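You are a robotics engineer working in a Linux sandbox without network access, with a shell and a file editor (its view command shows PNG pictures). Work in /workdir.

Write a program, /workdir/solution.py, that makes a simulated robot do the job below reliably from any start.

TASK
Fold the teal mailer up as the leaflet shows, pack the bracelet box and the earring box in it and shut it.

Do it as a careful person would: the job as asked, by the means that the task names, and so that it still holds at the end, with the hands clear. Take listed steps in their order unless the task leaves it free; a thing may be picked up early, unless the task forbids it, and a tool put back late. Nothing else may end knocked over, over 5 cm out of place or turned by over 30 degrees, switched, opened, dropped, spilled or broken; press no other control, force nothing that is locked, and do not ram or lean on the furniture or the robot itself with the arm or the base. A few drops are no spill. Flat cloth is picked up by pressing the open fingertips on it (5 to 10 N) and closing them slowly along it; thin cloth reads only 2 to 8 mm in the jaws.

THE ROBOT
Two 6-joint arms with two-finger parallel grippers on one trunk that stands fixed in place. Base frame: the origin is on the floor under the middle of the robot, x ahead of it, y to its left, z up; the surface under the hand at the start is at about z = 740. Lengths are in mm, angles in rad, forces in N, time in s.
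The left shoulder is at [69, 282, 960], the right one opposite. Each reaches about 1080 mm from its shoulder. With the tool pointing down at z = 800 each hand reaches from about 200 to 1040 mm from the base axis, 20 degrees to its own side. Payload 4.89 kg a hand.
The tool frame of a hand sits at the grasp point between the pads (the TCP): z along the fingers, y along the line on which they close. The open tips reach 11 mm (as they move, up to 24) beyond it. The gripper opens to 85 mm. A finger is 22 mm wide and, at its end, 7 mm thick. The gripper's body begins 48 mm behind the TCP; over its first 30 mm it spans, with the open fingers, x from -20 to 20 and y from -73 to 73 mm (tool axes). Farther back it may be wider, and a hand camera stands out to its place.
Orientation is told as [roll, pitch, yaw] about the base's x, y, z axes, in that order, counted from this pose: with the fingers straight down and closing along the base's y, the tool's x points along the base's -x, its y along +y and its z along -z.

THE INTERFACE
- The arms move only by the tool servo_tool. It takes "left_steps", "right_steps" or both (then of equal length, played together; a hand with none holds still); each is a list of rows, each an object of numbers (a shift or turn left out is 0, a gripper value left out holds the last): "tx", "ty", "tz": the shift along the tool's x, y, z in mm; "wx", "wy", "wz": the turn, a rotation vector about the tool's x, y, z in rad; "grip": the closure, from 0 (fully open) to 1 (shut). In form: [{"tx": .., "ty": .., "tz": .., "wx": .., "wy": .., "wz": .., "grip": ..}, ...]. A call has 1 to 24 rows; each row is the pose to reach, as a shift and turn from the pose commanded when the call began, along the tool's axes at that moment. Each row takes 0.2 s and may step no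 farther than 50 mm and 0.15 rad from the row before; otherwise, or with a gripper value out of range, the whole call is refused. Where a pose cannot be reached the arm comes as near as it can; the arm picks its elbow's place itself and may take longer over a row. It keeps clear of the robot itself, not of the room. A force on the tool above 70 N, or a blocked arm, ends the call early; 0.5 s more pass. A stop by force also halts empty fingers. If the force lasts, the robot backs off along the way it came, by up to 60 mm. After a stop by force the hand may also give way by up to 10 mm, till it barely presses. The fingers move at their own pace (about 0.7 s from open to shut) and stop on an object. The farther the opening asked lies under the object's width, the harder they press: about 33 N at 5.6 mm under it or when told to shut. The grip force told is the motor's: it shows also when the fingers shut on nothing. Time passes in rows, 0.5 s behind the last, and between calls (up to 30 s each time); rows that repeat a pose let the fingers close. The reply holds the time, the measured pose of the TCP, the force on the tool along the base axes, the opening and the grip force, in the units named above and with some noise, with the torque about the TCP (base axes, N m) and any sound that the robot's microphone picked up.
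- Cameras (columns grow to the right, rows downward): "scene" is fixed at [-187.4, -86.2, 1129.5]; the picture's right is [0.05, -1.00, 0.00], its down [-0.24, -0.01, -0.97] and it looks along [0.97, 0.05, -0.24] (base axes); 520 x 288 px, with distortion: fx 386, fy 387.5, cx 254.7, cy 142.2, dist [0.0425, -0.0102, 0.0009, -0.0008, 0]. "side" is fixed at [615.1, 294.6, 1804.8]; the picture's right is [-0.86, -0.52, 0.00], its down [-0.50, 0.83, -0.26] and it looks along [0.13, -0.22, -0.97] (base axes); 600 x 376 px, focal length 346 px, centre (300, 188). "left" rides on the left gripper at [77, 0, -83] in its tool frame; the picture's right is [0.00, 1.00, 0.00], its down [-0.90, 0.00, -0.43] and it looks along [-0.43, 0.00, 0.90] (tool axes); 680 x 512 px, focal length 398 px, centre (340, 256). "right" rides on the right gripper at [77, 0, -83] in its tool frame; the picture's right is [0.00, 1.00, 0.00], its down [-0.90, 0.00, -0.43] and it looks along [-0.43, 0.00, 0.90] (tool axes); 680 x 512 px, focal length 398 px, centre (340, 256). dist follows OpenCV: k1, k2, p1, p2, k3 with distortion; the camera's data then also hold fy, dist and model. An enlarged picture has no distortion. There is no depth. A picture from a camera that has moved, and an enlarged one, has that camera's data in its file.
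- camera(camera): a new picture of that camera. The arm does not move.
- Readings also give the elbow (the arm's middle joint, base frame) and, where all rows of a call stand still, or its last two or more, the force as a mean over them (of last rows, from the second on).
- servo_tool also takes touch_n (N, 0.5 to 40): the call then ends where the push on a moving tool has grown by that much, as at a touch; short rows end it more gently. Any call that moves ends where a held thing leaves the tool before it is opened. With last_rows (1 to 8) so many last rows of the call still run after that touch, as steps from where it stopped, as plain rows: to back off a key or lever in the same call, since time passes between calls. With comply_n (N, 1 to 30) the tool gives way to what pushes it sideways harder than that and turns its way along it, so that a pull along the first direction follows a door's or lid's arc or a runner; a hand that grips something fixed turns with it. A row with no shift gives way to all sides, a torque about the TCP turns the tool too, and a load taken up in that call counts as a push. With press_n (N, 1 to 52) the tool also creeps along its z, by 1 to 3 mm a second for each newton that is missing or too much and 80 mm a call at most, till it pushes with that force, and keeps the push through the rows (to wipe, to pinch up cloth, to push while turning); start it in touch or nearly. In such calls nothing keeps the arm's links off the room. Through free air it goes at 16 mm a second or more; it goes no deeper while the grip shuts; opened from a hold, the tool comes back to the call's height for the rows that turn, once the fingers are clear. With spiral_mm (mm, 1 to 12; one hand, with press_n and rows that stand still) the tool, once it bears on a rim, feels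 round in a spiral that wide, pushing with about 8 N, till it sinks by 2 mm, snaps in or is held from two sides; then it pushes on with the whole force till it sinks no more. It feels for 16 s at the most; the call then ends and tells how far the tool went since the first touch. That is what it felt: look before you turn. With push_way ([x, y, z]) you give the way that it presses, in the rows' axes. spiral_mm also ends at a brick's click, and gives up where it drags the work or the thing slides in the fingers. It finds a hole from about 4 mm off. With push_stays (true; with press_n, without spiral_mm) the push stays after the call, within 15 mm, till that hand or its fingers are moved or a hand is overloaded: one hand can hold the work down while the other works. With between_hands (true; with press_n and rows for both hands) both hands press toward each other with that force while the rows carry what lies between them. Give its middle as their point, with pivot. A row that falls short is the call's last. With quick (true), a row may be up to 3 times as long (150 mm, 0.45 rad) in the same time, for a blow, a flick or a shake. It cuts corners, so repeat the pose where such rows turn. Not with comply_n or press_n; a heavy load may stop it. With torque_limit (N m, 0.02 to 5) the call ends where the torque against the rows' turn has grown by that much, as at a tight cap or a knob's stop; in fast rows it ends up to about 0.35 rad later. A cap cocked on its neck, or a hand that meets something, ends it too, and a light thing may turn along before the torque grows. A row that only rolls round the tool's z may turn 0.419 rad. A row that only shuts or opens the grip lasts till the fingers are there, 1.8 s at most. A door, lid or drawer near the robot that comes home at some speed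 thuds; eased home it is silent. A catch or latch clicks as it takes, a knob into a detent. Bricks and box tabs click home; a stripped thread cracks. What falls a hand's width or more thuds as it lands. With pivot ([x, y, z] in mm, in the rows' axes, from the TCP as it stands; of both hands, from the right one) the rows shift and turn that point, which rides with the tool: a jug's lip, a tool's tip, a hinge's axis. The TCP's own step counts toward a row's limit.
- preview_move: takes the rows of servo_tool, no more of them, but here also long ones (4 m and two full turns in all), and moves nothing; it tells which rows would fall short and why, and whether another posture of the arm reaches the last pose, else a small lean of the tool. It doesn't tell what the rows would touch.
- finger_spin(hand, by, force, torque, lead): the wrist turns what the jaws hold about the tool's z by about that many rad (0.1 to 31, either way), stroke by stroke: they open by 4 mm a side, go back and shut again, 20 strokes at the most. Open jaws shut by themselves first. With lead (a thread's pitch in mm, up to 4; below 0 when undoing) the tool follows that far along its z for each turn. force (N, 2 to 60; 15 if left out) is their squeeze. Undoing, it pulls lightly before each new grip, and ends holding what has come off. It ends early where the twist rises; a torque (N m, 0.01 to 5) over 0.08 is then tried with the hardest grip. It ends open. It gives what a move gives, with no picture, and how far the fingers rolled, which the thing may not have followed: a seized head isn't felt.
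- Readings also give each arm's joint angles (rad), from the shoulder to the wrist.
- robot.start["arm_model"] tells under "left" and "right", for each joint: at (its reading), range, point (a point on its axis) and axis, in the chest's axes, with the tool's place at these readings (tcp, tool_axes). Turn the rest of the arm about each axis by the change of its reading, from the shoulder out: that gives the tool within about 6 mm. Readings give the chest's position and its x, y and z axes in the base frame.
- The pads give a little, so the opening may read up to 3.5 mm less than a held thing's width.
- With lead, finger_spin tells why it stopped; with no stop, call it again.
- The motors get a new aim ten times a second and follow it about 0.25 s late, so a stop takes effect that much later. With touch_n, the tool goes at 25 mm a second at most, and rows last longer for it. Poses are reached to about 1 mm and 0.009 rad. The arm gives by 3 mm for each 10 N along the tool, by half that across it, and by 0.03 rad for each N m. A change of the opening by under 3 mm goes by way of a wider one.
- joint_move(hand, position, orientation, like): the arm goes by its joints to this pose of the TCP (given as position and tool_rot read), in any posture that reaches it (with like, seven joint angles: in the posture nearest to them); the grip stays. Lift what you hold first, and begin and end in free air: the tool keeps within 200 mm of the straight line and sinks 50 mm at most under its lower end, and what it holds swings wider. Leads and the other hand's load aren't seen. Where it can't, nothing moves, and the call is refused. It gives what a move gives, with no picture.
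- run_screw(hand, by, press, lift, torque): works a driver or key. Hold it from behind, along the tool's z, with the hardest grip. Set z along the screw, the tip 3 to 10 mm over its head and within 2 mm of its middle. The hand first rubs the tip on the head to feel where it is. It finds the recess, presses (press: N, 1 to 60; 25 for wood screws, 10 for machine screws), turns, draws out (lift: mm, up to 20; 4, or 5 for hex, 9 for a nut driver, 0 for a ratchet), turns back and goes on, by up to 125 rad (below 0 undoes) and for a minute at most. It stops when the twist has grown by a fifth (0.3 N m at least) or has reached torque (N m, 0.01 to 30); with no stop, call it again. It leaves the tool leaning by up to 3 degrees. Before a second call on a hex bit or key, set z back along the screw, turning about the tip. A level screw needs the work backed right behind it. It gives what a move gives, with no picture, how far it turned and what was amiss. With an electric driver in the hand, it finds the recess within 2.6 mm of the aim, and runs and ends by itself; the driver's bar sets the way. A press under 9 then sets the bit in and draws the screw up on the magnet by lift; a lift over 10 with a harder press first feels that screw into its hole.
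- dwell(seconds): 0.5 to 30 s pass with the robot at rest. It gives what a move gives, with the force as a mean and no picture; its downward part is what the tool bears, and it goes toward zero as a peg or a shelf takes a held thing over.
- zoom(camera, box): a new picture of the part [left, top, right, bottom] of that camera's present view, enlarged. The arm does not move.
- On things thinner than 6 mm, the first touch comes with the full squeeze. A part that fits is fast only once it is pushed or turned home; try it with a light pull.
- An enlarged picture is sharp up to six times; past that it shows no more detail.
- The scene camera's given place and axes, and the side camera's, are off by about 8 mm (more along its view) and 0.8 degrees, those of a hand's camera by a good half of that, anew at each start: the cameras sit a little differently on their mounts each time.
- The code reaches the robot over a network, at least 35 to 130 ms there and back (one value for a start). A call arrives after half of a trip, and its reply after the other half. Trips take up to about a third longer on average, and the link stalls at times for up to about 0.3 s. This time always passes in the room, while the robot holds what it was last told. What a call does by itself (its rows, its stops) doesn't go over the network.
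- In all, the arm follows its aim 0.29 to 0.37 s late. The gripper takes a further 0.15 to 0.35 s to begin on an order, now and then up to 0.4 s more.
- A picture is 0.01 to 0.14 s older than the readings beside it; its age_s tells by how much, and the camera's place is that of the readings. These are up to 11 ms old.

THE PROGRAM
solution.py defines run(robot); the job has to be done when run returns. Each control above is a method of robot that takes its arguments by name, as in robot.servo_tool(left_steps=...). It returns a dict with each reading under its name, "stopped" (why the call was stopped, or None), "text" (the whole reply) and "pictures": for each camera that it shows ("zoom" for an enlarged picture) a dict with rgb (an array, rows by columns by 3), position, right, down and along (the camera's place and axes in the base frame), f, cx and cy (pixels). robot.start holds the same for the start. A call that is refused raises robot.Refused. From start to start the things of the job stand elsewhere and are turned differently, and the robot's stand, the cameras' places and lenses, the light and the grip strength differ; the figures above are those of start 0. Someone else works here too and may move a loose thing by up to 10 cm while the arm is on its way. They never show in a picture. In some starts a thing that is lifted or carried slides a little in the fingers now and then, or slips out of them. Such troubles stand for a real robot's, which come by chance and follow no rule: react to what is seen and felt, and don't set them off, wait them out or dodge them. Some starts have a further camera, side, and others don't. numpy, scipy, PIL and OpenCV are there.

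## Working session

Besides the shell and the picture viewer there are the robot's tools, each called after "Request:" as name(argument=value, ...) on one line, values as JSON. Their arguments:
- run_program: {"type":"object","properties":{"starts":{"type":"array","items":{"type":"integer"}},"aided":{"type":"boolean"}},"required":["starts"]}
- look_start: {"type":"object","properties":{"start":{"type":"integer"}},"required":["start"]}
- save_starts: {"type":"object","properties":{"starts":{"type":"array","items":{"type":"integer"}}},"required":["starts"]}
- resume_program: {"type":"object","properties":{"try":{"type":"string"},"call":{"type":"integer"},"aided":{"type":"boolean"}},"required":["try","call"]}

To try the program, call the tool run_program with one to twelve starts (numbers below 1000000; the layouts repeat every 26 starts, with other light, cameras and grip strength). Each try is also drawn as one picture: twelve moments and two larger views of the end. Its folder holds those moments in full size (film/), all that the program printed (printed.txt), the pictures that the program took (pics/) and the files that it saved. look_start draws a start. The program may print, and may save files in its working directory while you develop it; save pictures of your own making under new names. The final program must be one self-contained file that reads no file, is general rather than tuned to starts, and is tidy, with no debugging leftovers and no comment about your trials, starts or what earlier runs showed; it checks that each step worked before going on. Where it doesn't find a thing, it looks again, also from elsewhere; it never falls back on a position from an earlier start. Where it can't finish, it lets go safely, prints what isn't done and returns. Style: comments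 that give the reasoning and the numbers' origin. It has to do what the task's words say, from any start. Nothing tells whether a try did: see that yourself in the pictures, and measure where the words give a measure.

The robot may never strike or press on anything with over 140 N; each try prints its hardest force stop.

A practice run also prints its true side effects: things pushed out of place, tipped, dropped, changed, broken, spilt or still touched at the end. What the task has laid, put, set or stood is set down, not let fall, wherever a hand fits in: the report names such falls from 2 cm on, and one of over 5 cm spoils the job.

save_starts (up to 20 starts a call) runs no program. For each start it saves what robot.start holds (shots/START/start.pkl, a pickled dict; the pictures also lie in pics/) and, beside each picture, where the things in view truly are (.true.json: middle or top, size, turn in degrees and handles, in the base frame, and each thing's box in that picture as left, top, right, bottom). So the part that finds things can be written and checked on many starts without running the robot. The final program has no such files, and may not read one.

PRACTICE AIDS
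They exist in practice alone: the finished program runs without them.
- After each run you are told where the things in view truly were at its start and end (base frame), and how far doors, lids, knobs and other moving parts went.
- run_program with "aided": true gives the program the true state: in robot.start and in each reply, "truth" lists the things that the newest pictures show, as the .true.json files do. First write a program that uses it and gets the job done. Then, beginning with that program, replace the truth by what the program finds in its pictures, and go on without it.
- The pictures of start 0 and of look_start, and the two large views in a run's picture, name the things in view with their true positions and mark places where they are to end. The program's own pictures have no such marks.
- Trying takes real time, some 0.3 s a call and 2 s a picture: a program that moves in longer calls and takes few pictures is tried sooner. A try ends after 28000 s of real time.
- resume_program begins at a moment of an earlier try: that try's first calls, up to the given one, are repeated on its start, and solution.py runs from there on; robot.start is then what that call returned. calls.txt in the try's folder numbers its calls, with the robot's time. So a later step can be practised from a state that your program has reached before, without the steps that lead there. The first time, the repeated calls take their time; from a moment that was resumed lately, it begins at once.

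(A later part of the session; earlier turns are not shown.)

```bash
cd /workdir; cat src/c_vision.py src/d_seeing.py src/d_site.py
```

```text
# ----------------------------------------------------------------------------
# Pictures. Colours are told by the ratios of their channels, which hardly
# change with the light.
# ----------------------------------------------------------------------------
CELL = 5.0                                  # mm to a cell of the desk's map
MAP_X, MAP_Y = np.arange(0, 1400, CELL), np.arange(-900, 1050, CELL)
MAP = np.stack(np.meshgrid(MAP_X, MAP_Y, [DESK], indexing='ij'), -1)[:, :, 0]


class View:
    def __init__(self, picture, hand=None, error=np.zeros(8)):
        self.hand, self.rgb = hand, np.ascontiguousarray(picture['rgb'], np.float32)
        u, _, v = np.linalg.svd(np.c_[picture['right'], picture['down'], picture['along']])
        self.nominal = pose(u @ v, picture['position'])
        self.focal = np.array([picture['f'], picture.get('fy', picture['f'])])
        self.centre = np.array([picture['cx'], picture['cy']]) - 0.5
        self.correct(error)

    def correct(self, error):
        """error: the camera's shift and turn on its mount, and the tilt of the whole hand."""
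        turned, tilted = Rotation.from_rotvec(np.radians([error[3:6], [*error[6:], 0]])).as_matrix()
        self.pose = pose(tilted @ self.nominal[:3, :3] @ turned, apply(self.nominal, error[:3]))

    def pixels(self, points):
        p = apply(inverse(self.pose), points)
        return self.centre + self.focal * p[..., :2] / np.maximum(p[..., 2:], 1e-3)

    def depth(self, points):
        return (points - self.pose[:3, 3]) @ self.pose[:3, 2]

    def shows(self, pixels, margin=2):
        return ((pixels > margin) & (pixels < np.array(self.rgb.shape[1::-1]) - 1 - margin)).all(-1)

    def at(self, pixels, image=None):
        """The colours at a 2-D array of pixels; black outside the picture."""
        return cv2.remap(self.rgb if image is None else image,
                         np.clip(pixels, -9, 9999).astype(np.float32), None, cv2.INTER_LINEAR)


def tints(rgb):
    """Green over red and blue over green, as logarithms, and the brightness."""
    r, g, b = np.moveaxis(np.log(rgb + 6), -1, 0)
    return g - r, b - g, rgb.max(-1)


def is_teal(rgb):
    green, blue, bright = tints(rgb)
    return (green > 0.22) & (blue < 0.3 * green) & (bright > 20)


def is_brown(rgb):
    green, blue, bright = tints(rgb)
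    return (green < -0.08) & (blue < -0.1) & (green + blue < -0.35) & (bright > 60)


def rectangle(left, right, front, back):
    return np.array([(right, front, 0), (right, back, 0), (left, back, 0), (left, front, 0)], float)


def drawn(outlines, T, grid):
    """1 in the cells of a map that lie within the outlines, when these are placed at T."""
    image, cell = np.zeros(grid.shape[:2], np.float32), grid[1, 0, 0] - grid[0, 0, 0]
    for outline in outlines:
        corners = (apply(T, outline) - grid[0, 0])[:, 1::-1] / cell
        cv2.fillPoly(image, [np.int32(corners * 16)], 1, shift=4)
    return image


def search(grid, layers, yaws):
    """Slides outlines over maps. Each layer is (map, outlines); the result is the pose at which
    the outlines cover the greatest sum of their maps, and that sum in mm2."""
    cell = grid[1, 0, 0] - grid[0, 0, 0]
    n = int(max(np.linalg.norm(o, axis=1).max() for _, outlines in layers for o in outlines) / cell) + 1
    near = np.stack(np.meshgrid(*[np.arange(-n, n + 1) * cell] * 2, [0], indexing='ij'), -1)[:, :, 0]
    best = (-np.inf,)
    for yaw in yaws:
        score = sum(cv2.filter2D(np.float32(values), -1, drawn(outlines, flat_pose(0, 0, yaw), near),
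                                 borderType=cv2.BORDER_CONSTANT) for values, outlines in layers)
        i = np.unravel_index(score.argmax(), score.shape)
        best = max(best, (score[i], *grid[i][:2], yaw))
    return flat_pose(*best[1:], DESK), best[0] * cell ** 2


def search_blank(views):
    """The flat blank's rough pose, and the part of it that was seen as teal."""
    grid = MAP[::2, ::2]
    seen = [view.at(view.pixels(grid)) for view in views]
    votes = sum(is_teal(rgb) * 1.0 - is_brown(rgb) for rgb in seen).clip(-1, 1)
    blank, area = search(grid, [(votes, BLANK)], range(0, 360, 4))
    return blank, area / sum(cv2.contourArea(np.float32(outline[:, :2])) for outline in BLANK)


def edge_points(outline, spacing):
    """Points along an outline that runs anticlockwise, and the outward direction at each."""
    points, outward = [], []
    for a, b in zip(outline, np.roll(outline, -1, 0)):
        count = max(1, int(np.linalg.norm(b - a) / spacing))
        points += [a + (b - a) * (k + 0.5) / count for k in range(count)]
        outward += [np.cross(unit(b - a), Z)] * count
    return np.array(points), np.array(outward)


EDGES = {name: edge_points(panel[3], 5) for name, panel in PANELS.items()}


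def faces_toward(view, mailer, angles):
    """For each panel, the motion that takes its outline to the face that the camera sees."""
    faces = {}
    for name, T in fold(angles).items():
        if name:
            T = mailer @ T
            faces[name] = shifted(T, MID * T[:3, 2] * np.sign(apply(inverse(T), view.pose[:3, 3])[2]))
    return faces


def silhouette(view, faces):
    mask = np.zeros(view.rgb.shape[:2], np.uint8)
    for name, T in faces.items():
        points = apply(T, np.r_[PANELS[name][3], EDGES[name][0]])
        points = points[view.depth(points) > 15]
        if len(points):
            cv2.fillConvexPoly(mask, cv2.convexHull(np.int32(view.pixels(points) * 8)), 1, shift=3)
    return mask


def match_outline(view, mailer, angles, reach):
    """Looks for the end of the teal within reach (mm) of the expected outline. For each point
    of the outline in view: its panel, its place, the direction across the line of sight in
    which it was searched, and how far out the edge was found (nan if not)."""
    faces = faces_toward(view, mailer, angles)
    names, points, normals = [], [], []
    for name, T in faces.items():
        p, outward = apply(T, EDGES[name][0]), EDGES[name][1] @ T[:3, :3].T
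        sight = unit(p - view.pose[:3, 3])
        facing = sight @ T[:3, 2]
        normal = unit(np.cross(np.cross(T[:3, 2], outward), sight)) * np.sign(facing)[:, None]
        keep = (np.abs(facing) > 0.2) & (view.depth(p) > 40) & view.shows(view.pixels(p), 8)
        names, points, normals = names + [name] * keep.sum(), points + [p[keep]], normals + [normal[keep]]
    names, points, normals = np.array(names), np.concatenate(points), np.concatenate(normals)
    if not len(names):
        return names, points, normals, np.zeros(0)
    pixel = view.depth(points) / view.focal[0]
    offsets = np.maximum(pixel, reach / 16)[:, None] * np.arange(-20, 21)
    lines = view.pixels(points[:, None] + offsets[..., None] * normals[:, None])
    covered = view.at(lines, silhouette(view, faces))
    rgb = view.at(lines)
    # The black grippers hide the outline in places; their edges do not count.
    teal, lit = is_teal(rgb), rgb.max(-1) > 65
    keep = covered[:, 16:18].all(1) & ~covered[:, 22:26].any(1) & (teal | lit)[:, [15, 25]].all(1)
    drop = -np.gradient(rgb[..., 1] - rgb[..., 0], axis=1).clip(None, 0)
    edge = np.roll(teal, 3, 1) & np.roll(lit & ~teal, -3, 1) & (np.abs(offsets) <= reach)
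    best = (drop * edge * (1.3 - np.abs(offsets) / reach)).argmax(1)
    weight = drop ** 2 * (np.abs(np.arange(41) - best[:, None]) <= 2) + 1e-9
    found = np.where(edge.any(1), (weight * offsets).sum(1) / weight.sum(1), np.nan)
    return names[keep], points[keep], normals[keep], found[keep]


def hangs_on(name, crease):
    return name is not None and (name == crease or hangs_on(PANELS[name][0], crease))


def fit_outline(views, mailer, angles, reaches, errors=None):
    """Fits the mailer's pose and its bent creases to the pictures, and the mounts of the hand
    cameras too if they are given. The last result is the part of the outline that fits."""
    creases, expected, angles = list(angles), np.array(list(angles.values()), float), dict(angles)
    first = 3 + len(creases)
    spread = np.r_[30, 30, 10, [10] * len(creases), [4, 4, 9, 0.5, 0.5, 0.5, 0.2, 0.2] * 2 * bool(errors)]
    total, degree = np.zeros(len(spread)), np.radians(1)
    for reach in reaches:
        rows, misses, noise, placed = [], [], [], fold(angles)
        for view in views:
            names, points, normals, found = match_outline(view, mailer, angles, reach)
            J = np.zeros((len(found), len(spread)))
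            J[:, :2], J[:, 2] = normals[:, :2], degree * np.cross(points - mailer[:3, 3], normals)[:, 2]
            for k, crease in enumerate(creases):
                T, (_, point, axis, _) = mailer @ placed[crease], PANELS[crease]
                moves = np.isin(names, [name for name in PANELS if hangs_on(name, crease)])
                J[:, 3 + k] = degree * moves * (np.cross(points - apply(T, point), normals) @ T[:3, :3] @ axis)
            if errors:
                k, R = first + 8 * HANDS.index(view.hand), view.pose[:3, :3]
                lever = degree * np.cross(points - view.pose[:3, 3], normals)
                J[:, k:k + 8] = -np.c_[normals @ R, lever @ R, lever[:, :2]]
            rows, misses = rows + [J], misses + [found]
        J, misses = np.concatenate(rows), np.concatenate(misses)
        J, miss, step = J[np.isfinite(misses)], misses[np.isfinite(misses)], 0 * total
        for scale in reach / np.array([1, 2, 4, 6]):
            # Points on one edge share their errors, so each counts as if it were 2 mm off.
            weighted = J.T / (1 + ((miss - J @ step) / scale) ** 2) ** 2 / max(2, reach / 2) ** 2
            step = np.linalg.solve(weighted @ J + np.diag(spread ** -2.0), weighted @ miss - total / spread ** 2)
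        total += step
        mailer = flat_pose(*(mailer[:2, 3] + step[:2]), yaw_of(mailer) + step[2], DESK)
        angles = dict(zip(creases, expected + total[3:first]))
        if errors:
            errors.update(zip(HANDS, total[first:].reshape(2, 8)))
            for view in views:
                view.correct(errors[view.hand])
    return mailer, angles, (np.abs(miss - J @ step) < 2).sum() / max(len(misses), 40)


def guesses(views, mailer, angles):
    """Where a mailer that has been pushed away may be: for each turn, the shift that puts
    the most of it on teal."""
    placed = fold(angles)
    points = np.concatenate([apply(placed[name], 0.85 * EDGES[name][0][::5] + 0.15 * panel[3].mean(0))
                             for name, panel in PANELS.items()])
    shifts = np.mgrid[-120:121:12, -120:121:12, :1].reshape(3, -1).T
    found = []
    for yaw in range(-45, 46, 9):
        turned = mailer @ flat_pose(0, 0, yaw)
        seen = [view.at(view.pixels(apply(turned, points) + shifts[:, None])) for view in views]
        score = sum(is_teal(rgb).sum(1) - 3 * is_brown(rgb).sum(1) for rgb in seen)
        found.append((score.max(), yaw, shifted(turned, shifts[score.argmax()])))
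    return [T for *_, T in sorted(found)[-4:]]


def scan_crease(views, mailer, angles, crease):
    """The outline fit only finds a crease near its expected angle. This tries all angles, and
    gives the one whose silhouette covers the most teal and the least else."""
    tried = np.r_[angles[crease], -30:71:10]
    _, _, _, outline = PANELS[crease]
    scores = -400.0 * (tried != angles[crease])     # in mm2; a flap that sticks out shows as 1500
    for view in views:
        votes = np.where(is_teal(view.rgb), 1.0, -1.0 * (view.rgb.max(-1) > 65))
        middle = apply(mailer @ fold(angles)[crease], outline.mean(0))
        pixel = np.linalg.norm(middle - view.pose[:3, 3]) / view.focal[0]
        for k, angle in enumerate(tried):
            covered = silhouette(view, faces_toward(view, mailer, {**angles, crease: angle}))
            scores[k] += votes[covered > 0].sum() * pixel ** 2
    return tried[scores.argmax()]


# ----------------------------------------------------------------------------
# Keeping track of the mailer.
# ----------------------------------------------------------------------------
SURVEY_HEIGHT = 345         # the fingertips pass over the leaflet, which is 265 tall
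FINGERS = [(0.40, 0.56), (0.60, 0.56), (0.63, 0.73), (0.72, 0.75), (1, 1),
           (0, 1), (0.28, 0.75), (0.37, 0.73)]      # the shut fingers in a hand's picture


class Eyes:
    def __init__(self, robot, hands):
        self.robot, self.hands = robot, hands
        self.errors = {hand: np.zeros(8) for hand in HANDS}
        self.mailer, self.angles, self.views = None, {}, []

    def view(self, hand):
        view = View(self.robot.camera(camera=hand)['pictures'][hand], hand, self.errors[hand])
        if self.hands.width(hand) < 2:
            cv2.fillPoly(view.rgb, [np.int32(np.multiply(FINGERS, view.rgb.shape[1::-1]))], 0)
        return view

    def hover(self, middle, height, bearing, lean):
        """Brings both hands high over a point of the desk; at bearing 0 they look ahead."""
        paths = {}
        for hand, arm in self.hands.arms.items():
            tip = middle + (-120, -200 * SIDE[hand], height)
            out = (tip - arm.base) * (1, 1, 0)
            tip += unit(out) * np.clip(np.linalg.norm(out), 450, 800) - out
            paths[hand] = [spot(tip, (-lean, 0), SIDE[hand] * bearing - 180)]
        self.hands.go(np.eye(4), paths, rest=1)

    def look_round(self, middle):
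        """Each hand looks outward, ahead and inward."""
        views = []
        for bearing, lean in ((-60, 0), (10, 24), (110, 0)):
            self.hover(middle, SURVEY_HEIGHT, bearing, lean)
            views += [self.view(hand) for hand in HANDS]
        return views

    def survey(self):
        """Finds the blank and the things round it. The blank's known outline also tells
        how the cameras really sit on the hands."""
        blank, teal = search_blank([View(p) for p in self.robot.start['pictures'].values()])
        self.hands.rise(DESK + SURVEY_HEIGHT)
        for elsewhere in (0, -300, 300, 0):
            middle = apply(blank, MIDDLE) if teal > 0.2 else np.array([650, elsewhere, DESK])
            views = self.look_round(middle)
            blank, teal = search_blank(views)
            if np.linalg.norm(apply(blank, MIDDLE) - middle) < 80:
                errors = dict(self.errors)
                blank, _, fits = fit_outline(views, blank, {}, (30, 20, 10, 5, 3, 3), errors)
                if fits > 0.8:
                    break
        else:
            raise Failed('the flat mailer was not found')
        self.mailer, self.errors = blank, errors
        for elsewhere in ((150, 200, 0), (-100, -200, 0)):
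            try:
                return Site(views, blank)
            except Failed:
                views += self.look_round(middle + elsewhere)
        return Site(views, blank)

    def expect(self, angles):
        self.angles.update(angles)

    def look(self, hands=HANDS):
        """Measures the mailer anew. The result is how far its floor's corners have moved,
        or infinity if it was not recognised."""
        self.views, before = [self.view(hand) for hand in hands], self.mailer
        fits = [fit_outline(self.views, before, self.angles, (16, 10, 6, 4, 3))]
        if fits[0][2] < 0.65:
            others = guesses(self.views, before, self.angles) if self.angles else [search_blank(self.views)[0]]
            fits += [fit_outline(self.views, T, self.angles, (30, 20, 16, 10, 6, 4, 3)) for T in others]
        mailer, angles, self.fits = max(fits, key=lambda fit: fit[2])
        if self.fits < 0.4:
            return np.inf
        self.mailer, self.angles = mailer, angles
        return np.linalg.norm(apply(mailer, BLANK[0]) - apply(before, BLANK[0]), axis=1).max()

    def find_again(self):
        for height, bearing in ((290, 45), (SURVEY_HEIGHT, 0), (SURVEY_HEIGHT, 90)):
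            self.hands.rise(DESK + height)
            self.hover(apply(self.mailer, MIDDLE), height, bearing, 0)
            if np.isfinite(self.look()):
                return
        raise Failed('the mailer was lost from sight')

    def stands(self, crease):
        """Whether the last pictures show this crease folded, whatever was expected."""
        self.angles[crease] = scan_crease(self.views, self.mailer, self.angles, crease)
        return self.angles[crease] > 70


# ----------------------------------------------------------------------------
# The work place: the desk's front edge and what stands on the desk.
# ----------------------------------------------------------------------------
TRAY_FLOOR, TRAY_X, TRAY_Y = 4.0, 62.5, 107.5
LEAFLET_X, LEAFLET_TALL, LEAFLET_SLOPE = 210.0, 305.0, 60.0
RIM_POINTS = np.concatenate([edge_points(outline, 20)[0] for outline in BLANK] + BLANK)
MIDDLE = np.array([0, 55.0, 0])             # the blank sweeps least when it turns about here


class Site:
    def __init__(self, views, blank):
        layers, weights = [], []
        for view in views:
            clear = ndimage.binary_closing(view.rgb.any(-1), iterations=2) * 1.0
            pixels = view.pixels(MAP)
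            layers.append(view.at(pixels, cv2.blur(view.rgb, (3, 3))))
            weights.append(ndimage.distance_transform_edt(view.at(pixels, clear) > 0.99))
        # The pictures differ in brightness, so each fades out toward its border.
        self.seen = sum(weights) > 0
        self.rgb = sum(w[..., None] * rgb for w, rgb in zip(weights, layers)) / (sum(weights)[..., None] + 1e-6)
        self.middle = apply(blank, MIDDLE)
        self.covered = ndimage.binary_dilation(drawn(BLANK, blank, MAP), iterations=2)
        self.inward, self.edge = self.find_edge(blank)
        self.on_desk = self.seen & ~self.covered & (self.inside(MAP) > 10)
        self.leaflet = self.find_leaflet()
        self.tray = self.find_tray()
        green, blue, _ = tints(self.rgb)
        things = ndimage.binary_opening(self.on_desk & (blue > 0) & (green < 0), iterations=2) * 1.0
        things += drawn([rectangle(-TRAY_X, TRAY_X, -TRAY_Y, TRAY_Y)], self.tray, MAP)
        things += drawn([rectangle(-LEAFLET_X, LEAFLET_X, 0, 200)], self.leaflet, MAP)
        self.free = CELL * (ndimage.distance_transform_edt(things == 0) - ndimage.distance_transform_edt(things))

    def inside(self, points):
        """How far points lie inside the desk's front edge."""
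        return points @ self.inward - self.edge

    def room(self, points):
        """How far points lie from the things on the desk."""
        cells = (points - MAP[0, 0])[..., :2] / CELL
        return ndimage.map_coordinates(self.free, np.moveaxis(cells, -1, 0), order=1, mode='nearest')

    def off_leaflet(self, balls):
        """The gap between an arm's balls and the sloping leaflet."""
        p = apply(inverse(self.leaflet @ pose(turn(X, LEAFLET_SLOPE))), balls)
        nearest = p.clip((-LEAFLET_X, 0, 0), (LEAFLET_X, LEAFLET_TALL, 0))
        return (np.linalg.norm(p - nearest, axis=-1) - Arm.RADII).min(-1)

    def find_edge(self, blank):
        """The longest straight step from dark floor to bright wood on the robot's side of the blank."""
        green, blue, _ = tints(self.rgb)
        wooden = ndimage.binary_erosion((green + blue < -0.25) & (self.rgb[..., 0] > 50), iterations=2)
        level = np.where(wooden, np.log(self.rgb[..., 0] + 6), np.nan)
        corners, best = apply(blank, RIM_POINTS), (0,)
        for bearing in np.arange(-80, 80, 0.5):
            inward = turn(Z, bearing) @ X
            depths = (corners @ inward).min() + np.arange(-300, 60, CELL)
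            lines = (self.middle + (depths - self.middle @ inward)[:, None, None] * inward
                     + np.arange(-400, 400, 10)[:, None] * np.cross(Z, inward))
            cells = np.moveaxis((lines - MAP[0, 0])[..., :2] / CELL, -1, 0)
            values = ndimage.map_coordinates(level, cells, order=1, cval=np.nan)
            score = np.nan_to_num(values[2:] - values[:-2]).clip(-0.2, 0.2).mean(1) / 0.2
            best = max(best, (score.max(), bearing, depths[1 + score.argmax()]))
        if best[0] < 0.35:
            raise Failed("the desk's edge was not found")
        return turn(Z, best[1]) @ X, best[2]

    def find_leaflet(self):
        """The middle of the leaflet's foot: white with teal drawings, and wood before it."""
        green, blue, _ = tints(self.rgb)
        wood = self.on_desk & (green + blue < -0.25)
        paper = self.on_desk * (0.5 + 1.5 * is_teal(self.rgb) - 4.5 * wood - 2.0 * (blue > 0.15))
        facing = np.degrees(np.arctan2(self.inward[1], self.inward[0])) - 90
        leaflet, area = search(MAP, [(paper, [rectangle(-LEAFLET_X, LEAFLET_X, 0, 80)]),
                                     (2.0 * wood, [rectangle(-LEAFLET_X - 40, LEAFLET_X + 40, -30, 80)])],
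                               facing + np.arange(-45, 46, 3))
        if area < 30000:                    # about half of what it scores in full view
            raise Failed('the leaflet was not found')
        return leaflet

    def find_tray(self):
        """The tray's rim is much darker than the wood round it."""
        level = np.log(self.rgb[..., 0] + 6)
        wood = ndimage.percentile_filter(level[::4, ::4], 75, 13).repeat(4, 0).repeat(4, 1)
        darker = wood[:len(MAP_X), :len(MAP_Y)] - level
        dark = self.on_desk * np.where(tints(self.rgb)[0] < -0.1, ((darker - 0.35) / 0.25).clip(-1, 1), -1)

        def grown(by):
            return [rectangle(-TRAY_X - by, TRAY_X + by, -TRAY_Y - by, TRAY_Y + by)]

        tray, area = search(MAP, [(-dark, grown(20)), (2 * dark, grown(0)), (-dark, grown(-30))], range(0, 180, 4))
        if area < 7000:                     # a third of its rim
            raise Failed('the tray was not found')
        return tray
```

```bash
cd /workdir; cat src/f_place.py; cat dev/devkit.py dev/t1.py dev/mk.py
```

```text
# ----------------------------------------------------------------------------
# Laying the blank where both arms can work on it, with its lid away from the
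# robot. Pressed fingertips slip on the card, so it is caged instead: one hand
# stands in a notch of its outline and the other in a notch opposite.
# ----------------------------------------------------------------------------
# The outermost spots of the folding: where both arms get to these, they get to all.
OUTERMOST = {hand: [spot((s * 245, 0, 5), camera=OUTWARD[hand]), spot((s * 265, 0, 15), (s * 45, 0)),
                    spot((s * 200, 124, 14), (s * 45, 14)), spot((s * 143, -124, 14), (s * 45, -14)),
                    spot((s * 180, 100, 102), (s * 55, 5)), spot((s * 50, 60, 115), (s * 55, -16)),
                    spot((s * 85, 0, 60)), VANTAGE[hand]] for hand, s in SIDE.items()}
OUTERMOST['left'] += [spot((-35, 200, 120), (-22, -25), -150)]
OUTERMOST['right'] += [spot((25, END_Y + 17, 10)), spot((25, 75, 270), camera=0),
                       spot((5, 150, 270), camera=0), spot((25, 125, 170), (0, -55), 0)]
# Where shut fingertips fit into the notches on the right, and the way out of each.
NOTCHES = {'front': ((162.9, -69.7), (1, -1)), 'back': ((162.9, 69.7), (1, 1)),
           'lid': ((119.5, 128.9), (2.6, 0.8))}
CAGES = [((s, a), (-s, b)) for s in (-1, 1) for a, b in (
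    ('front', 'back'), ('back', 'front'), ('front', 'lid'), ('lid', 'front'), ('lid', 'lid'))]
ENOUGH = 35                 # mm of margin beyond which more is no better


def in_notch(side, end, camera, play):
    point, outward = np.multiply(NOTCHES[end], (side, 1))
    return spot(np.r_[point + play * outward, 0], camera=camera)


def level_poses(middles, yaws):
    """The poses of a blank whose MIDDLE lies at these places."""
    return np.array([flat_pose(*p[:2], yaw, DESK) @ pose(p=-MIDDLE) for p, yaw in zip(middles, yaws)])


def spread_out(poses, points):
    return np.asarray(points, float) @ poses[:, :3, :3].transpose(0, 2, 1) + poses[:, None, :3, 3]


def shortfall(margins):
    """A cost that grows steeply as margins get small."""
    return (np.clip(1 - np.array(margins) / ENOUGH, 0, None) ** 3).sum(0)


class Placer(Worker):
    def __init__(self, hands, eyes, site):
        super().__init__(hands, eyes)
        self.site = site

    def margins(self, poses):
        """The room to spare, in mm, for folding the blank at each pose."""
        site = self.site
        margins = [site.inside(spread_out(poses, np.r_[BLANK[0], [(-160, 0, 0)]])).min(1) - 5,
                   site.room(spread_out(poses, RIM_POINTS)).min(1) + 5]
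        for hand, arm in self.hands.arms.items():
            tools = poses[:, None] @ np.array([tool_pose(s) for s in OUTERMOST[hand]])
            margins += [arm.margin(tools).min(1) + 10, site.off_leaflet(arm.balls(tools)).min(1),
                        site.room(spread_out(poses, [s[:3] for s in OUTERMOST[hand] if s[2] < 30])).min(1) - 15]
        return np.array(margins)

    def work_place(self):
        middle, yaw = apply(self.eyes.mailer, MIDDLE), -90
        for pitch in (40, 8):
            grid = np.mgrid[-6:7, -6:7, -4:5].reshape(3, -1).T * pitch
            middles, yaws = middle + grid, yaw + grid[:, 2] / 5
            margins = self.margins(level_poses(middles, yaws))
            way = np.linalg.norm((middles - apply(self.eyes.mailer, MIDDLE))[:, :2], axis=1)
            best = np.argmin(shortfall(margins) + (way / 1000) ** 2 + ((yaws + 90) / 80) ** 2)
            middle, yaw = middles[best], yaws[best]
        if margins[:, best].min() < 0:
            raise Failed('there is no room on the desk where both arms reach the mailer')
        return middle, yaw

    def route(self, middle, yaw):
        """Poses on a bowed line to the work place, which keep the blank off the other things."""
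        start, first = apply(self.eyes.mailer, MIDDLE), yaw_of(self.eyes.mailer)
        part, routes = np.linspace(0, 1, 61), []
        for bow in np.mgrid[-120:121:20, -120:121:20, :1].reshape(3, -1).T:
            middles = start + np.outer(part, middle - start) + np.outer(sin(180 * part), bow)
            poses = level_poses(middles, first + wrap(yaw - first) * sin(90 * part) ** 2)
            margins = [self.site.room(spread_out(poses, RIM_POINTS)).min(1) * 2,
                       self.site.inside(spread_out(poses, BLANK[0])).min(1) - 20]
            routes.append((shortfall(margins).mean() + bow @ bow / 500 ** 2, poses))
        return min(routes, key=lambda route: route[0])[1]

    def best_cage(self, route):
        """The notches for the two hands that get farthest along a route, and how far."""
        ranked = []
        for notches in CAGES:
            cage = {hand: (*notch, 180 * round((40 * SIDE[hand] - 180 - yaw_of(route[0])
                                                - wrap(yaw_of(route[-1]) - yaw_of(route[0])) / 3) / 180))
                    for hand, notch in zip(HANDS, notches)}
            tools = {hand: route @ tool_pose(in_notch(*cage[hand], 7)) for hand in HANDS}
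            uncrossed = tools['left'][:, 1, 3] - tools['right'][:, 1, 3] + 80
            margins = [self.hands.apart(tools) - 40, uncrossed]
            for hand, arm in self.hands.arms.items():
                margins += [arm.margin(tools[hand]) - 18, self.site.inside(tools[hand][:, :3, 3]) - 10,
                            self.site.room(tools[hand][:, :3, 3]) - 12,
                            self.site.off_leaflet(arm.balls(tools[hand])) - 10]
            least = np.minimum.accumulate(np.min(margins, 0))
            count = (least > 0).sum()
            ranked.append(((count, -sum(end == 'lid' for _, end in notches), least[count - 1]), cage))
        (count, *_), cage = max(ranked, key=lambda entry: entry[0])
        if count < 4:
            raise Failed('the hands cannot get at the mailer to turn it')
        return cage, count

    def stand(self, cage, poses, play, height=-2.5, **options):
        paths = {hand: [carried(T, at_height(in_notch(*cage[hand], play), height)) for T in poses]
                 for hand in HANDS}
        self.hands.go(np.eye(4), paths, **options)

    def place(self):
        middle, yaw = self.work_place()
        wanted = min(ENOUGH, self.margins(level_poses([middle], [yaw])).min()) - 12
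        for _ in range(8):
            blank = self.eyes.mailer
            if self.margins(blank[None]).min() > wanted and abs(wrap(yaw_of(blank) - yaw)) < 5:
                return
            route = self.route(middle, yaw)
            cage, count = self.best_cage(route)
            self.stand(cage, [blank], 7, 110, rest=1)
            if self.eyes.look() < 10:
                self.stand(cage, [self.eyes.mailer], 7, 8)
                self.stand(cage, [self.eyes.mailer], 7, pace=4)
                self.stand(cage, [self.eyes.mailer], 1, pace=3)
                self.stand(cage, route[:count], 1, ease=3)
                self.eyes.mailer = route[count - 1]
                self.stand(cage, [self.eyes.mailer], 6, 1, pace=3)
                self.stand(cage, [self.eyes.mailer], 6, 60)
            self.eyes.hover(apply(self.eyes.mailer, MIDDLE), 250, 45, 0)
            if np.isinf(self.eyes.look()):
                self.eyes.find_again()
        raise Failed('the mailer could not be laid where both arms reach it')


# ---- development only ----
import pickle, os, builtins, time, traceback
_T0=time.time()
np.set_printoptions(precision=1,suppress=True,linewidth=220)
_LOG=open('log.txt','w')
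def log(*a): _LOG.write(' '.join(map(str,a))+'\n');_LOG.flush()
SH={'front wall':'F','back wall':'B','lid':'lid','tuck flap':'tuck','left front ear':'LFe','right front ear':'RFe','left back ear':'LBe','right back ear':'RBe','left outer wall':'Lo','left wall top':'Lt','left inner wall':'Li','right outer wall':'Ro','right wall top':'Rt','right inner wall':'Ri','left lid wing':'Lw','right lid wing':'Rw'}
def iv(v,n=0): return '('+','.join(f'{x:.{n}f}' for x in v)+')'
def ismock(r): return type(r).__module__=='mock'
class Spy:
    """Wraps the robot: logs each call with what changed in the true state."""
    def __init__(s,robot):
        SPY[:]=[s];s.r=robot;s.start=robot.start;s.Refused=robot.Refused;s.true={};s.shown={};s.note(robot.start);s.M=np.eye(4)
    def note(s,r):
        o=''
        for t in r.get('truth',[]):
            n=t['name'];s.true[n]=t
            if n[12:] in SH:
                if abs(t['now']-s.shown.get(n,0))>1.5: s.shown[n]=t['now'];o+=f" {SH[n[12:]]}={t['now']:.0f}"
            elif n in('teal mailer','bracelet box','earring box'):
                v=np.r_[t['centre'],t['yaw'],t['tilt']]
                if np.abs(v-s.shown.get(n,0)).max()>1.2: s.shown[n]=v;o+=f" {n[:4]}{iv(v)}"
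        return o
    def trueM(s):
        t=s.true['teal mailer'];return flat_pose(*t['centre'][:2],t['yaw'],DESK)
    def angle(s,n): return s.true['teal mailer '+n]['now']
    def __getattr__(s,name):
        def f(**k):
            import inspect
            r=getattr(s.r,name)(**k)
            st=[x for x in inspect.stack(0)[1:] if x.function not in('call','go','both','press','f')]
            o=f"[{s.r._n-(not ismock(s.r))}] {st[0].function}"+(f" {r['time']:.1f}s"+('' if ismock(s.r) else f"/{time.time()-_T0:.0f}") if 'time' in r else ' '+name+' '+k.get('camera',''))
            ch=s.note(r);M=s.trueM() if 'teal mailer' in s.true else s.eyes.mailer if hasattr(s.__dict__.get('eyes'),'mailer') and s.eyes.mailer is not None else np.eye(4)
            for h in HANDS:
                if h+'_steps' in k:
                    R=Rotation.from_euler('xyz',r[h+'_tool_rot']).as_matrix()@np.diag([-1.,1,-1]);w=r[h+'_grip_width']
                    o+=f" {h[0].upper()}{iv(apply(inverse(M)@pose(R,r[h+'_position']),Z*finger_length(w)),1)}"+(f"w{w:.1f}" if w>.6 else '')
                    F=M[:3,:3].T@r.get(h+'_mean force',r[h+'_ft_force'])
                    if np.abs(F).max()>1.3: o+='F'+iv(F)
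                elif h+'_ft_force' in r and np.linalg.norm(r[h+'_ft_force'])>3 and not ismock(s.r): o+=f" {h[0]}{np.linalg.norm(r[h+'_ft_force']):.0f}N"
            extra=[l[:230] for l in r['text'].split('\n') if l and ('short by' in l or 'reach' in l or not l.startswith(('time','left','right','chest','stops so'))) and name not in('camera','zoom')]
            if name!='camera' or ch: log(o+' |'+ch,r.get('mock',''),*extra)
            return r
        return f
class TrueEyes:
    def __init__(s,spy): s.spy=spy;s.look()
    def look(s,*a,**k): s.mailer=s.spy.trueM()
def stages(L,k0,k1,mark,before=lambda:0):
    try:
        for k,s in enumerate(L):
            if k0<=k<=k1: log('--- stage',k);before();s();mark(k+1)
    except Exception as e: log('EXC',repr(e),[f'{x.name}:{x.lineno}' for x in traceback.extract_tb(e.__traceback__)][1:])
def resync(H):
    for h in HANDS:
        F=H.force(h);T=H.measured(h)
        if H.opening[h]<1: H.opening[h]=0
        if np.linalg.norm(F)>3: H.told[h]=shifted(T,-H.arms[h].give(T)@F);H.guessed.add(h)
        if ismock(H.robot.r): H.told[h]=H.robot.r.cmd[h].copy();H.guessed.discard(h)
_look=Eyes.look
def look(s,hands=HANDS):
    exp=dict(s.angles);M0=s.mailer;r=_look(s,hands);spy=s.robot;o=''
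    T={n:spy.angle(n) for n in s.angles if 'teal mailer '+n in spy.true}
    if 'teal mailer' in spy.true:
        D=inverse(spy.trueM())@s.mailer;o=f'err{iv([*D[:2,3],yaw_of(D)],1)} '+' '.join(f"{SH[n]}={a:.0f}/{T[n]:.0f}" for n,a in s.angles.items() if n in T and abs(a-T[n])>4)
    else: o=iv([*s.mailer[:2,3],yaw_of(s.mailer)],1)+' '+' '.join(f"{SH[n]}={a:.0f}" for n,a in s.angles.items() if abs(a-spy.shown.get(n,0))>2.5);spy.shown.update(s.angles)
    log(f'   look {s.fits:.2f} moved {r:.1f}',o)
    import json
    open('looks.txt','a').write(json.dumps(dict(n=spy.r._n,hands=list(hands),pos=[v.nominal[:3,3].tolist() for v in s.views],M0=M0.tolist(),M=s.mailer.tolist(),exp=exp,got=s.angles,true=T,trueM=spy.trueM().tolist() if 'teal mailer' in spy.true else None,errors={h:e.tolist() for h,e in s.errors.items()}))+'\n')
    return r
Eyes.look=look
_stands=Eyes.stands
def stands(s,c):
    a=s.angles[c];r=_stands(s,c)
    if a!=s.angles[c] or not r: log(f'   scan {c} {a:.0f}>{s.angles[c]:.0f}')
    return r
Eyes.stands=stands
_find_item=find_item;SPY=[]
def find_item(view,name,near,reach,ground):
    r=_find_item(view,name,near,reach,ground);t=SPY[0].true.get(name)
    log('   item',name[:4],None if r is None else 'err'+iv([*(r[:2,3]-t['centre'][:2]),wrap(yaw_of(r)-t['yaw'],90)],1) if t else iv([*r[:3,3],yaw_of(r)]))
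    import json
    open('items.txt','a').write(json.dumps(dict(pos=view.nominal[:3,3].tolist(),err=SPY[0].eyes.errors['left'].tolist(),name=name,near=list(near),reach=reach,true=t,got=None if r is None else r.tolist()))+'\n')
    return r

MOCK=dict(start=int(os.environ.get('S',16)));K0=0;K1=99;STATE=None
def run(robot,k0=K0,k1=K1,mark=lambda k:0):
    import base64,zlib
    spy=Spy(robot);H=Hands(spy);E=Eyes(spy,H);spy.eyes=E;f=Folder(H,E);resync(H);S=Site.__new__(Site)
    if k0: E.mailer,E.angles,E.errors,S.__dict__=pickle.loads(zlib.decompress(base64.b64decode(STATE or robot.state)))
    def mk(k):
        d={n:getattr(S,n) for n in('inward','edge','leaflet','tray')};d['free']=np.int16(S.free.clip(-50,150)).astype('f4')
        st=base64.b64encode(zlib.compress(pickle.dumps((E.mailer,E.angles,E.errors,d))));open(f'state{k}.txt','wb').write(st)
        if ismock(robot): robot.state=st
        mark(k)
    def s0():
        S.__dict__=E.survey().__dict__;log('site',S.inward,S.edge,S.tray[:2,3],S.leaflet[:2,3]);Placer(H,E,S).place();f.look()
    U=lambda *a:lambda:f.until_folded(*a);P=Packer(H,E,S)
    stages([s0,U(['front wall'],f.front_wall),U(['back wall'],f.back_wall)]+[U([f'{h} front ear',f'{h} back ear'],f.ears,h) for h in HANDS]+[U([f'{h} outer wall'],f.side,h) for h in HANDS]
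        +[lambda:(P.hold_wall('right'),P.put('bracelet box')),P.push_back,lambda:(P.put('earring box'),P.look())]+[U([f'{h} lid wing'],f.wing,h) for h in HANDS]+[U([],f.tuck,'right'),U(['lid'],f.shut,'right')],k0,k1,mk)
"""mk.py script k0 k1 : writes solution.py for a practice run"""
import sys,glob
s=''.join(open(f).read() for f in sorted(glob.glob('/workdir/src/[a-z]_*.py')))
if len(sys.argv)>1:
    s+=open('/workdir/dev/devkit.py').read()+open(sys.argv[1]).read()
    if len(sys.argv)>2: s=s.replace('K0=0;K1=99',f'K0={sys.argv[2]};K1={sys.argv[3]}')
    if len(sys.argv)>4: s=s.replace('STATE=None','STATE='+repr(open(sys.argv[4],'rb').read()))
open('/workdir/solution.py','w').write(s)
```

```bash
cd /workdir; for s in 11 33 36; do echo "=== $s"; awk '/stage 7/{p=1} p' runs/029_start$s/log.txt | cut -c1-330 | tail -32; done
```

```text
=== 11
   item earr err(-1.1,0.7,3.0)
[177] pick 378.9s/791 L(-280.2,260.3,5.1)w70.1 r43N | 
[178] pick 380.4s/794 L(-279.9,260.8,6.3)w49.9 r43N | 
[179] carry 386.4s/809 L(1.1,-25.9,84.5)w43.4 r6N | earr(611,-18,749,168,180)  stopped in row 24 (left hand): the held thing left the tool; the commanded pose is now the measured one
[180] put 387.7s/812 L(0.1,-26.4,95.3)w59.0 r5N | 
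[181] travel 390.2s/817 L(-67.5,-46.0,170.3)w85.0 r4N | 
   item earr None
[183] travel 392.2s/823 L(-153.1,-104.9,171.2)w85.0 r4N | 
   item earr err(-0.9,0.5,-1.5)
[185] travel 395.5s/831 L(-180.9,-12.3,75.7)w70.4 r6N | 
   item earr err(-0.9,1.5,-1.5)
[187] pick 397.9s/838 L(-182.6,-11.9,5.7)w70.4 r5N | 
[188] pick 400.1s/843 L(-182.8,-12.2,6.0)w49.7 r5N | earr(611,-16,750,167,180) 
[189] carry 404.3s/854 L(-0.8,-21.7,82.4)w42.8 | earr(597,-76,765,-179,90)  stopped in row 19 (left hand): the held thing left the tool; the commanded pose is now the measured one
[190] put 405.6s/856 L(-0.9,-22.3,94.7)w58.8 | 
[191] travel 408.1s/862 L(-68.0,-41.4,169.5)w85.1 | 
   item earr None
[193] travel 410.1s/868 L(-153.9,-100.2,169.5)w85.1 | teal(624,-197,741,-89,0) 
   item earr err(-8.7,-6.6,-8.5)
[195] travel 413.5s/876 L(-114.9,-34.4,73.7)w70.2 | 
   item earr None
[197] travel 416.2s/884 L(-136.9,-54.9,170.5)w85.3 | 
   item earr None
[199] travel 418.4s/890 L(-263.6,-116.0,170.4)w85.3 | 
   item earr None
[201] travel 420.5s/897 L(-141.5,-212.8,170.4)w85.3 | 
   item earr None
[203] travel 423.3s/904 L(-388.5,-54.6,168.9)w85.3 | 
   item earr None
[205] travel 425.9s/912 L(-341.5,-309.2,168.5)w85.3 | 
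   item earr None
EXC Failed('the earring box was not found') ['<lambda>:1692', 'put:1528', 'find:1460']
=== 33
--- stage 7
[188] hold 371.1s/824 R(102.3,-18.2,62.7)F(1,-2,27) | 
[189] bear 372.2s/827 R(102.0,-18.1,62.4)F(3,0,42) | 
   look 0.83 moved 1.6 err(0.8,-0.2,0.1) F=86/90
[191] travel 375.8s/837 L(-288.2,211.8,170.8)w85.3 r42N | 
   item brac err(-1.0,-1.0,0.5)
[193] travel 383.3s/856 L(-267.6,318.3,77.0)w62.0 r42N | 
   item brac err(-1.0,-1.0,-1.0)
[195] pick 386.1s/864 L(-273.4,337.3,12.8)w62.0 r42N | 
[196] pick 388.3s/870 L(-273.6,337.1,14.5)w41.4F(-0,0,2) r41N | 
EXC Failed('there is no free place to change the grip on the bracelet box') ['<lambda>:1692', 'put:1541', 'stage:1522']
=== 36
[153] bear 315.0s/629 R(101.1,-15.5,63.2)F(1,-3,44) | RFe=90 
   look 0.98 moved 1.9 err(0.8,0.7,-0.8) 
[155] travel 319.9s/639 L(-334.7,290.1,170.6)w84.8 r44N | 
   item brac err(0.0,0.0,-1.0)
[157] travel 324.0s/648 L(-283.1,346.4,83.5)w62.1 r45N | 
   item brac err(0.0,1.0,-1.0)
[159] pick 326.8s/654 L(-282.2,353.3,13.5)w62.1 r45N | 
[160] pick 329.0s/657 L(-281.2,354.3,14.1)w43.4 r44N | 
[161] carry 332.3s/663 L(-279.1,204.8,37.5)w35.7 r7N | brac(872,165,749,-108,0)  stopped in row 14 (left hand): the held thing left the tool; the commanded pose is now the measured one
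[162] put 334.2s/666 L(-280.4,203.7,95.2)w51.6 r5N | 
[163] travel 337.6s/672 L(-288.3,176.1,169.2)w85.2 r4N | 
   item brac err(-1.4,-0.5,0.0)
[165] travel 343.3s/683 L(-280.8,260.0,74.6)w62.2 r5N | 
   item brac err(-1.4,-0.5,0.0)
[167] pick 346.2s/690 L(-281.4,261.0,4.6)w62.2 r5N | 
[168] pick 348.5s/694 L(-281.1,261.2,7.9)w41.5F(-0,-1,3) r5N | brac(870,165,750,-108,1) 
[169] carry 354.0s/709 L(-1.3,-26.8,85.4)w41.5 r4N | brac(577,-109,827,-92,1) 
[170] carry 357.0s/715 L(-0.4,-4.0,10.7)w41.5F(-2,-2,6) r4N | brac(600,-111,753,-92,1) 
[171] put 359.1s/719 L(0.6,-5.2,94.8)w50.9 r4N | 
[172] travel 360.9s/723 L(-70.4,-41.0,170.7)w85.1 r4N | 
   item brac err(-0.3,0.2,-1.0)
--- stage 8
[174] push_back 367.0s/736 L(0.2,0.2,9.4)w64.4 r4N | brac(636,-112,752,-92,0) 
[175] push_back 368.5s/740 L(-0.5,-10.7,93.2)w64.4 | 
--- stage 9
[176] travel 372.5s/748 L(-338.8,290.0,169.1)w85.1 r4N | 
   item earr err(-1.0,0.0,-1.5)
[178] travel 378.8s/761 L(-388.1,373.9,79.2)w70.6 r4N | 
   item earr err(0.0,0.0,-1.5)
[180] pick 381.2s/767 L(-385.6,382.2,10.4)w70.6 r4N | 
[181] pick 383.5s/771 L(-385.4,381.8,10.7)w49.7 r4N | earr(993,267,754,161,0) 
EXC Failed('there is no free place to change the grip on the earring box') ['<lambda>:1692', 'put:1541', 'stage:1522']
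```

```bash
cd /workdir; awk '/stage 4/{p=1} p' runs/029_start38/log.txt | cut -c1-260 | head -70
```

```text
--- stage 4
[100] hold 199.6s/429 L(-30.0,-7.2,6.3)F(1,2,24) | 
[101] bear 200.8s/432 L(-29.9,-7.2,6.2)F(0,-2,36) | 
   look 0.97 moved 0.3 err(0.2,0.3,0.1) 
[103] ears 204.2s/441 l35N R(121.6,-120.0,15.7) | 
[104] ears 210.8s/453 l36N R(59.7,-37.7,18.4) | RFe=158 
[105] ears 212.9s/458 l36N R(180.1,-28.2,20.7) | RFe=89 
[106] ears 215.3s/462 l36N R(125.1,120.5,13.4) | 
[107] ears 221.0s/472 l35N R(58.2,39.1,17.8) | RBe=160 B=80 
[108] ears 223.0s/476 l35N R(181.3,26.7,17.8) | RBe=88 
[109] look 226.3s/481 L(-125.7,-66.0,179.5) R(125.3,-63.3,182.7) | 
   look 0.99 moved 0.6 err(-0.0,-0.2,0.1) lid=-15/-11
--- stage 5
[112] hold 230.3s/489 R(30.3,-5.9,6.0)F(5,2,34) | 
[113] bear 231.6s/491 R(30.3,-5.8,5.9)F(7,-1,44) | 
   look 0.93 moved 0.2 err(-0.1,-0.1,0.1) lid=-15/-11
[115] square_walls 238.3s/505 L(-96.8,50.8,67.6) r44N | F=87 
[116] square_walls 241.2s/510 L(-96.7,29.8,83.2) r44N | B=92 
[117] side_up 243.2s/514 L(-246.7,0.6,9.2) r44N | 
[118] lift_edge 244.4s/516 L(-243.5,-0.2,0.9) r44N | 
[119] lift_edge 246.3s/520 L(-240.3,-0.1,0.1)F(-15,-2,0) r44N | 
[120] lift_edge 248.5s/524 L(-222.6,-0.7,39.6)F(-7,0,3) r44N | Li=34 Lt=12 
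[121] lift_edge 249.7s/526 L(-243.0,-0.4,38.1) r44N | Li=13 Lt=0 
[122] side_up 252.6s/532 L(-204.6,-0.6,40.8)F(-2,1,1) r44N | Li=53 Lt=13 
[123] side_up 256.8s/540 L(-243.5,0.6,8.4) r45N | Li=24 Lt=1 
[124] side_up 262.4s/553 L(-110.1,-0.9,82.2)F(-1,1,-2) r44N | Li=26 Lt=3 Lo=80 
[125] bear 263.6s/556 R(29.9,-5.6,6.0)F(0,2,38) | 
[126] roll_over 267.7s/564 L(-84.7,-0.1,17.9)w32.3F(0,0,4) r38N | Li=79 Lo=89 Lt=76 
[127] roll_over 269.3s/569 L(-95.5,-0.7,14.2)w9.2 r40N | Li=111 Lt=69 
[128] roll_over 270.8s/572 L(-95.5,-0.7,14.2)w9.2F(-5,-8,13) r38N | 
[129] roll_over 272.2s/575 L(-95.4,-0.7,14.1)w9.2F(-6,-8,25) r38N | 
[130] roll_over 273.7s/578 L(-93.1,-0.9,96.5)w24.2 r38N | Li=63 Lt=39 Lo=51 
[131] look 277.6s/583 L(-126.5,-63.5,181.2) R(124.4,-61.9,180.5) | teal(647,-119,741,-103,0) 
   look 0.98 moved 1.6 err(-0.0,-0.5,-0.0) Lt=50/39 Li=50/63
   scan left outer wall 52>52
[134] hold 281.6s/590 L(-5.1,-8.7,4.5)F(3,4,24) | 
[135] bear 282.8s/592 L(-5.1,-8.7,4.4)F(1,-2,34) | 
   look 0.98 moved 0.3 err(-0.2,-0.3,-0.1) Lt=50/39 Li=50/63
[137] square_walls 288.6s/605 l35N R(97.7,48.3,68.7) | B=90 
[138] square_walls 291.5s/611 l35N R(96.0,27.5,84.8) | 
[139] look 294.5s/615 L(-127.7,-64.3,178.5) R(123.3,-67.7,178.9) | 
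   look 0.94 moved 2.1 err(-0.4,-0.3,-0.1) Lt=49/39 Li=50/63
[142] hold 298.4s/622 R(30.3,-7.3,6.2)F(2,1,31) | 
[143] bear 299.6s/624 R(30.3,-7.3,6.1)F(6,-1,42) | 
   look 0.92 moved 0.6 err(0.0,-0.5,0.0) Lt=49/39 Li=50/63
[145] side 302.9s/631 L(-145.1,-0.7,78.4)w31.8 r45N | 
[146] roll_over 308.4s/643 L(-84.4,-0.2,16.0)w31.8F(-0,-2,1) r44N | Li=96 Lo=88 Lt=60 
[147] roll_over 310.2s/646 L(-94.8,-0.0,15.3)w9.0F(-4,-2,4) r43N | Li=114 Lo=90 Lt=66 
[148] roll_over 311.6s/650 L(-94.8,-0.0,15.3)w9.0F(-7,-7,17) r43N | 
[149] roll_over 313.0s/652 L(-94.7,0.1,15.2)w9.0F(-5,-10,29) r42N | 
[150] roll_over 314.5s/656 L(-94.9,-3.1,95.2)w24.5 r44N | Li=67 Lt=39 Lo=52 
[151] look 318.4s/661 L(-125.4,-65.8,178.2) R(125.5,-63.7,179.7) | 
   look 0.97 moved 1.5 err(0.0,0.1,-0.2) Lt=52/39 Li=52/67
   scan left outer wall 53>53
[154] hold 322.4s/667 L(-5.2,-7.6,4.4)F(3,-1,25) | 
[155] bear 323.6s/669 L(-5.1,-7.6,4.3)F(-2,-1,35) | 
   look 0.99 moved 0.3 err(-0.0,-0.1,-0.3) Lt=52/39 Li=52/67
[157] square_walls 329.5s/682 l34N R(97.5,49.4,68.4) | 
[158] square_walls 332.3s/688 l34N R(96.5,28.3,84.0) | 
[159] look 335.4s/693 L(-125.3,-64.6,179.5) R(124.5,-67.8,179.3) | 
   look 0.99 moved 1.6 err(0.2,-0.5,0.3) Lt=52/39 Li=51/67
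[162] hold 339.2s/700 R(28.5,-7.9,6.3)F(-1,2,33) | 
[163] bear 340.5s/702 R(28.4,-8.0,6.3)F(4,-2,42) | 
[164] bear 341.7s/704 R(28.4,-8.0,6.1)F(8,1,46) | 
   look 0.93 moved 0.7 err(0.7,-0.4,0.4) Lt=51/39 Li=51/67
[166] side 344.9s/711 L(-144.0,-0.8,77.9)w32.4 r46N | 
[167] roll_over 349.6s/722 L(-84.0,-0.7,18.5)w32.3F(-1,1,2) r46N | Li=96 Lo=89 Lt=58 
[168] roll_over 351.2s/726 L(-95.3,-0.9,14.7)w9.0F(-3,-1,0) r46N | Li=116 Lt=64 
[169] roll_over 352.6s/730 L(-95.3,-0.8,14.7)w9.0F(-5,-3,15) r45N | 
[170] roll_over 354.1s/733 L(-95.3,-0.7,14.6)w9.0F(-5,-7,25) r46N | 
```

```bash
cd /workdir; ls runs/029_start11 runs/029_start11/film; cat runs/029_start11/printed.txt | tail; grep -h "left the tool" runs/02[5-9]*/log.txt | grep -v "back_wall\|tuck\|roll_over" | cut -c1-200; grep -l "carry.*left the tool" runs/*/log.txt; grep -H "force" runs/029*/log.txt | cut -c1-300
```

```text
runs/029_start11:
calls.txt
film
film.png
items.txt
log.txt
looks.txt
pics
printed.txt
solution.py
state1.txt
state2.txt
state3.txt
state4.txt
state5.txt
state6.txt
state7.txt
state8.txt
state9.txt

runs/029_start11/film:
00_0s.png
01_30s.png
02_50s.png
03_73s.png
04_101s.png
05_122s.png
06_156s.png
07_188s.png
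08_238s.png
09_302s.png
10_357s.png
11_426s.png
[179] carry 386.4s/809 L(1.1,-25.9,84.5)w43.4 r6N | earr(611,-18,749,168,180)  stopped in row 24 (left hand): the held thing left the tool; the commanded pose is now the measured one
[189] carry 404.3s/854 L(-0.8,-21.7,82.4)w42.8 | earr(597,-76,765,-179,90)  stopped in row 19 (left hand): the held thing left the tool; the commanded pose is now the measured one
[161] carry 332.3s/663 L(-279.1,204.8,37.5)w35.7 r7N | brac(872,165,749,-108,0)  stopped in row 14 (left hand): the held thing left the tool; the commanded pose is now the measured one
runs/029_start11/log.txt
runs/029_start36/log.txt
runs/029_start14/log.txt:[18] stand 28.8s/72 L(-168.0,-69.6,0.1) R(164.3,67.4,-0.2)F(-1,-0,1) | teal(595,-88,742,-148,0)  stopped in row 8 (right hand): the force on the tool passed its limit at 70 N (the readings are from after the stop); the commanded pose is now the measured one
runs/029_start27/log.txt:[133] roll_over 274.5s/574 l7N R(93.9,-1.5,16.6)w10.3F(-10,1,2) | Ri=109 Rt=69  stopped in row 3 (left hand): the force on the tool passed its limit at 70 N (the readings are from after the stop); the commanded pose is now the measured one
runs/029_start30/log.txt:[132] roll_over 267.3s/564 R(95.1,-1.7,16.8)w10.4F(-7,1,-1) | teal(440,238,741,-96,0) Ri=109 Rt=69  stopped in row 3 (left hand): the force on the tool passed its limit at 70 N (the readings are from after the stop); the commanded pose is now the measured one
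runs/029_start31/log.txt:[30] stand 50.6s/103 L(-163.9,72.8,-0.1) R(162.5,-70.9,0.7)F(-1,1,1) | teal(550,-172,742,-124,0)  stopped in row 24 (right hand): the force on the tool passed its limit at 70 N (the readings are from after the stop); the commanded pose is now the measured one
runs/029_start32/log.txt:[105] square_walls 199.2s/408 L(-58.6,-74.8,48.9) r6N | teal(635,-228,741,-90,0) F=91  stopped in row 15 (right hand): the force on the tool passed its limit at 70 N (the readings are from after the stop); the commanded pose is now the measured one
runs/029_start32/log.txt:[139] roll_over 274.9s/564 R(94.8,2.0,51.4)w24.0F(0,-2,1) |  stopped in row 3 (left hand): the force on the tool passed its limit at 70 N (the readings are from after the stop); the commanded pose is now the measured one
runs/029_start33/log.txt:[180] roll_over 358.4s/798 l7N R(95.3,-1.3,16.8)w9.1F(-7,2,-0) | teal(638,-117,741,-102,0) Ri=109 Rt=71  stopped in row 3 (left hand): the force on the tool passed its limit at 70 N (the readings are from after the stop); the commanded pose is now the measured one
```

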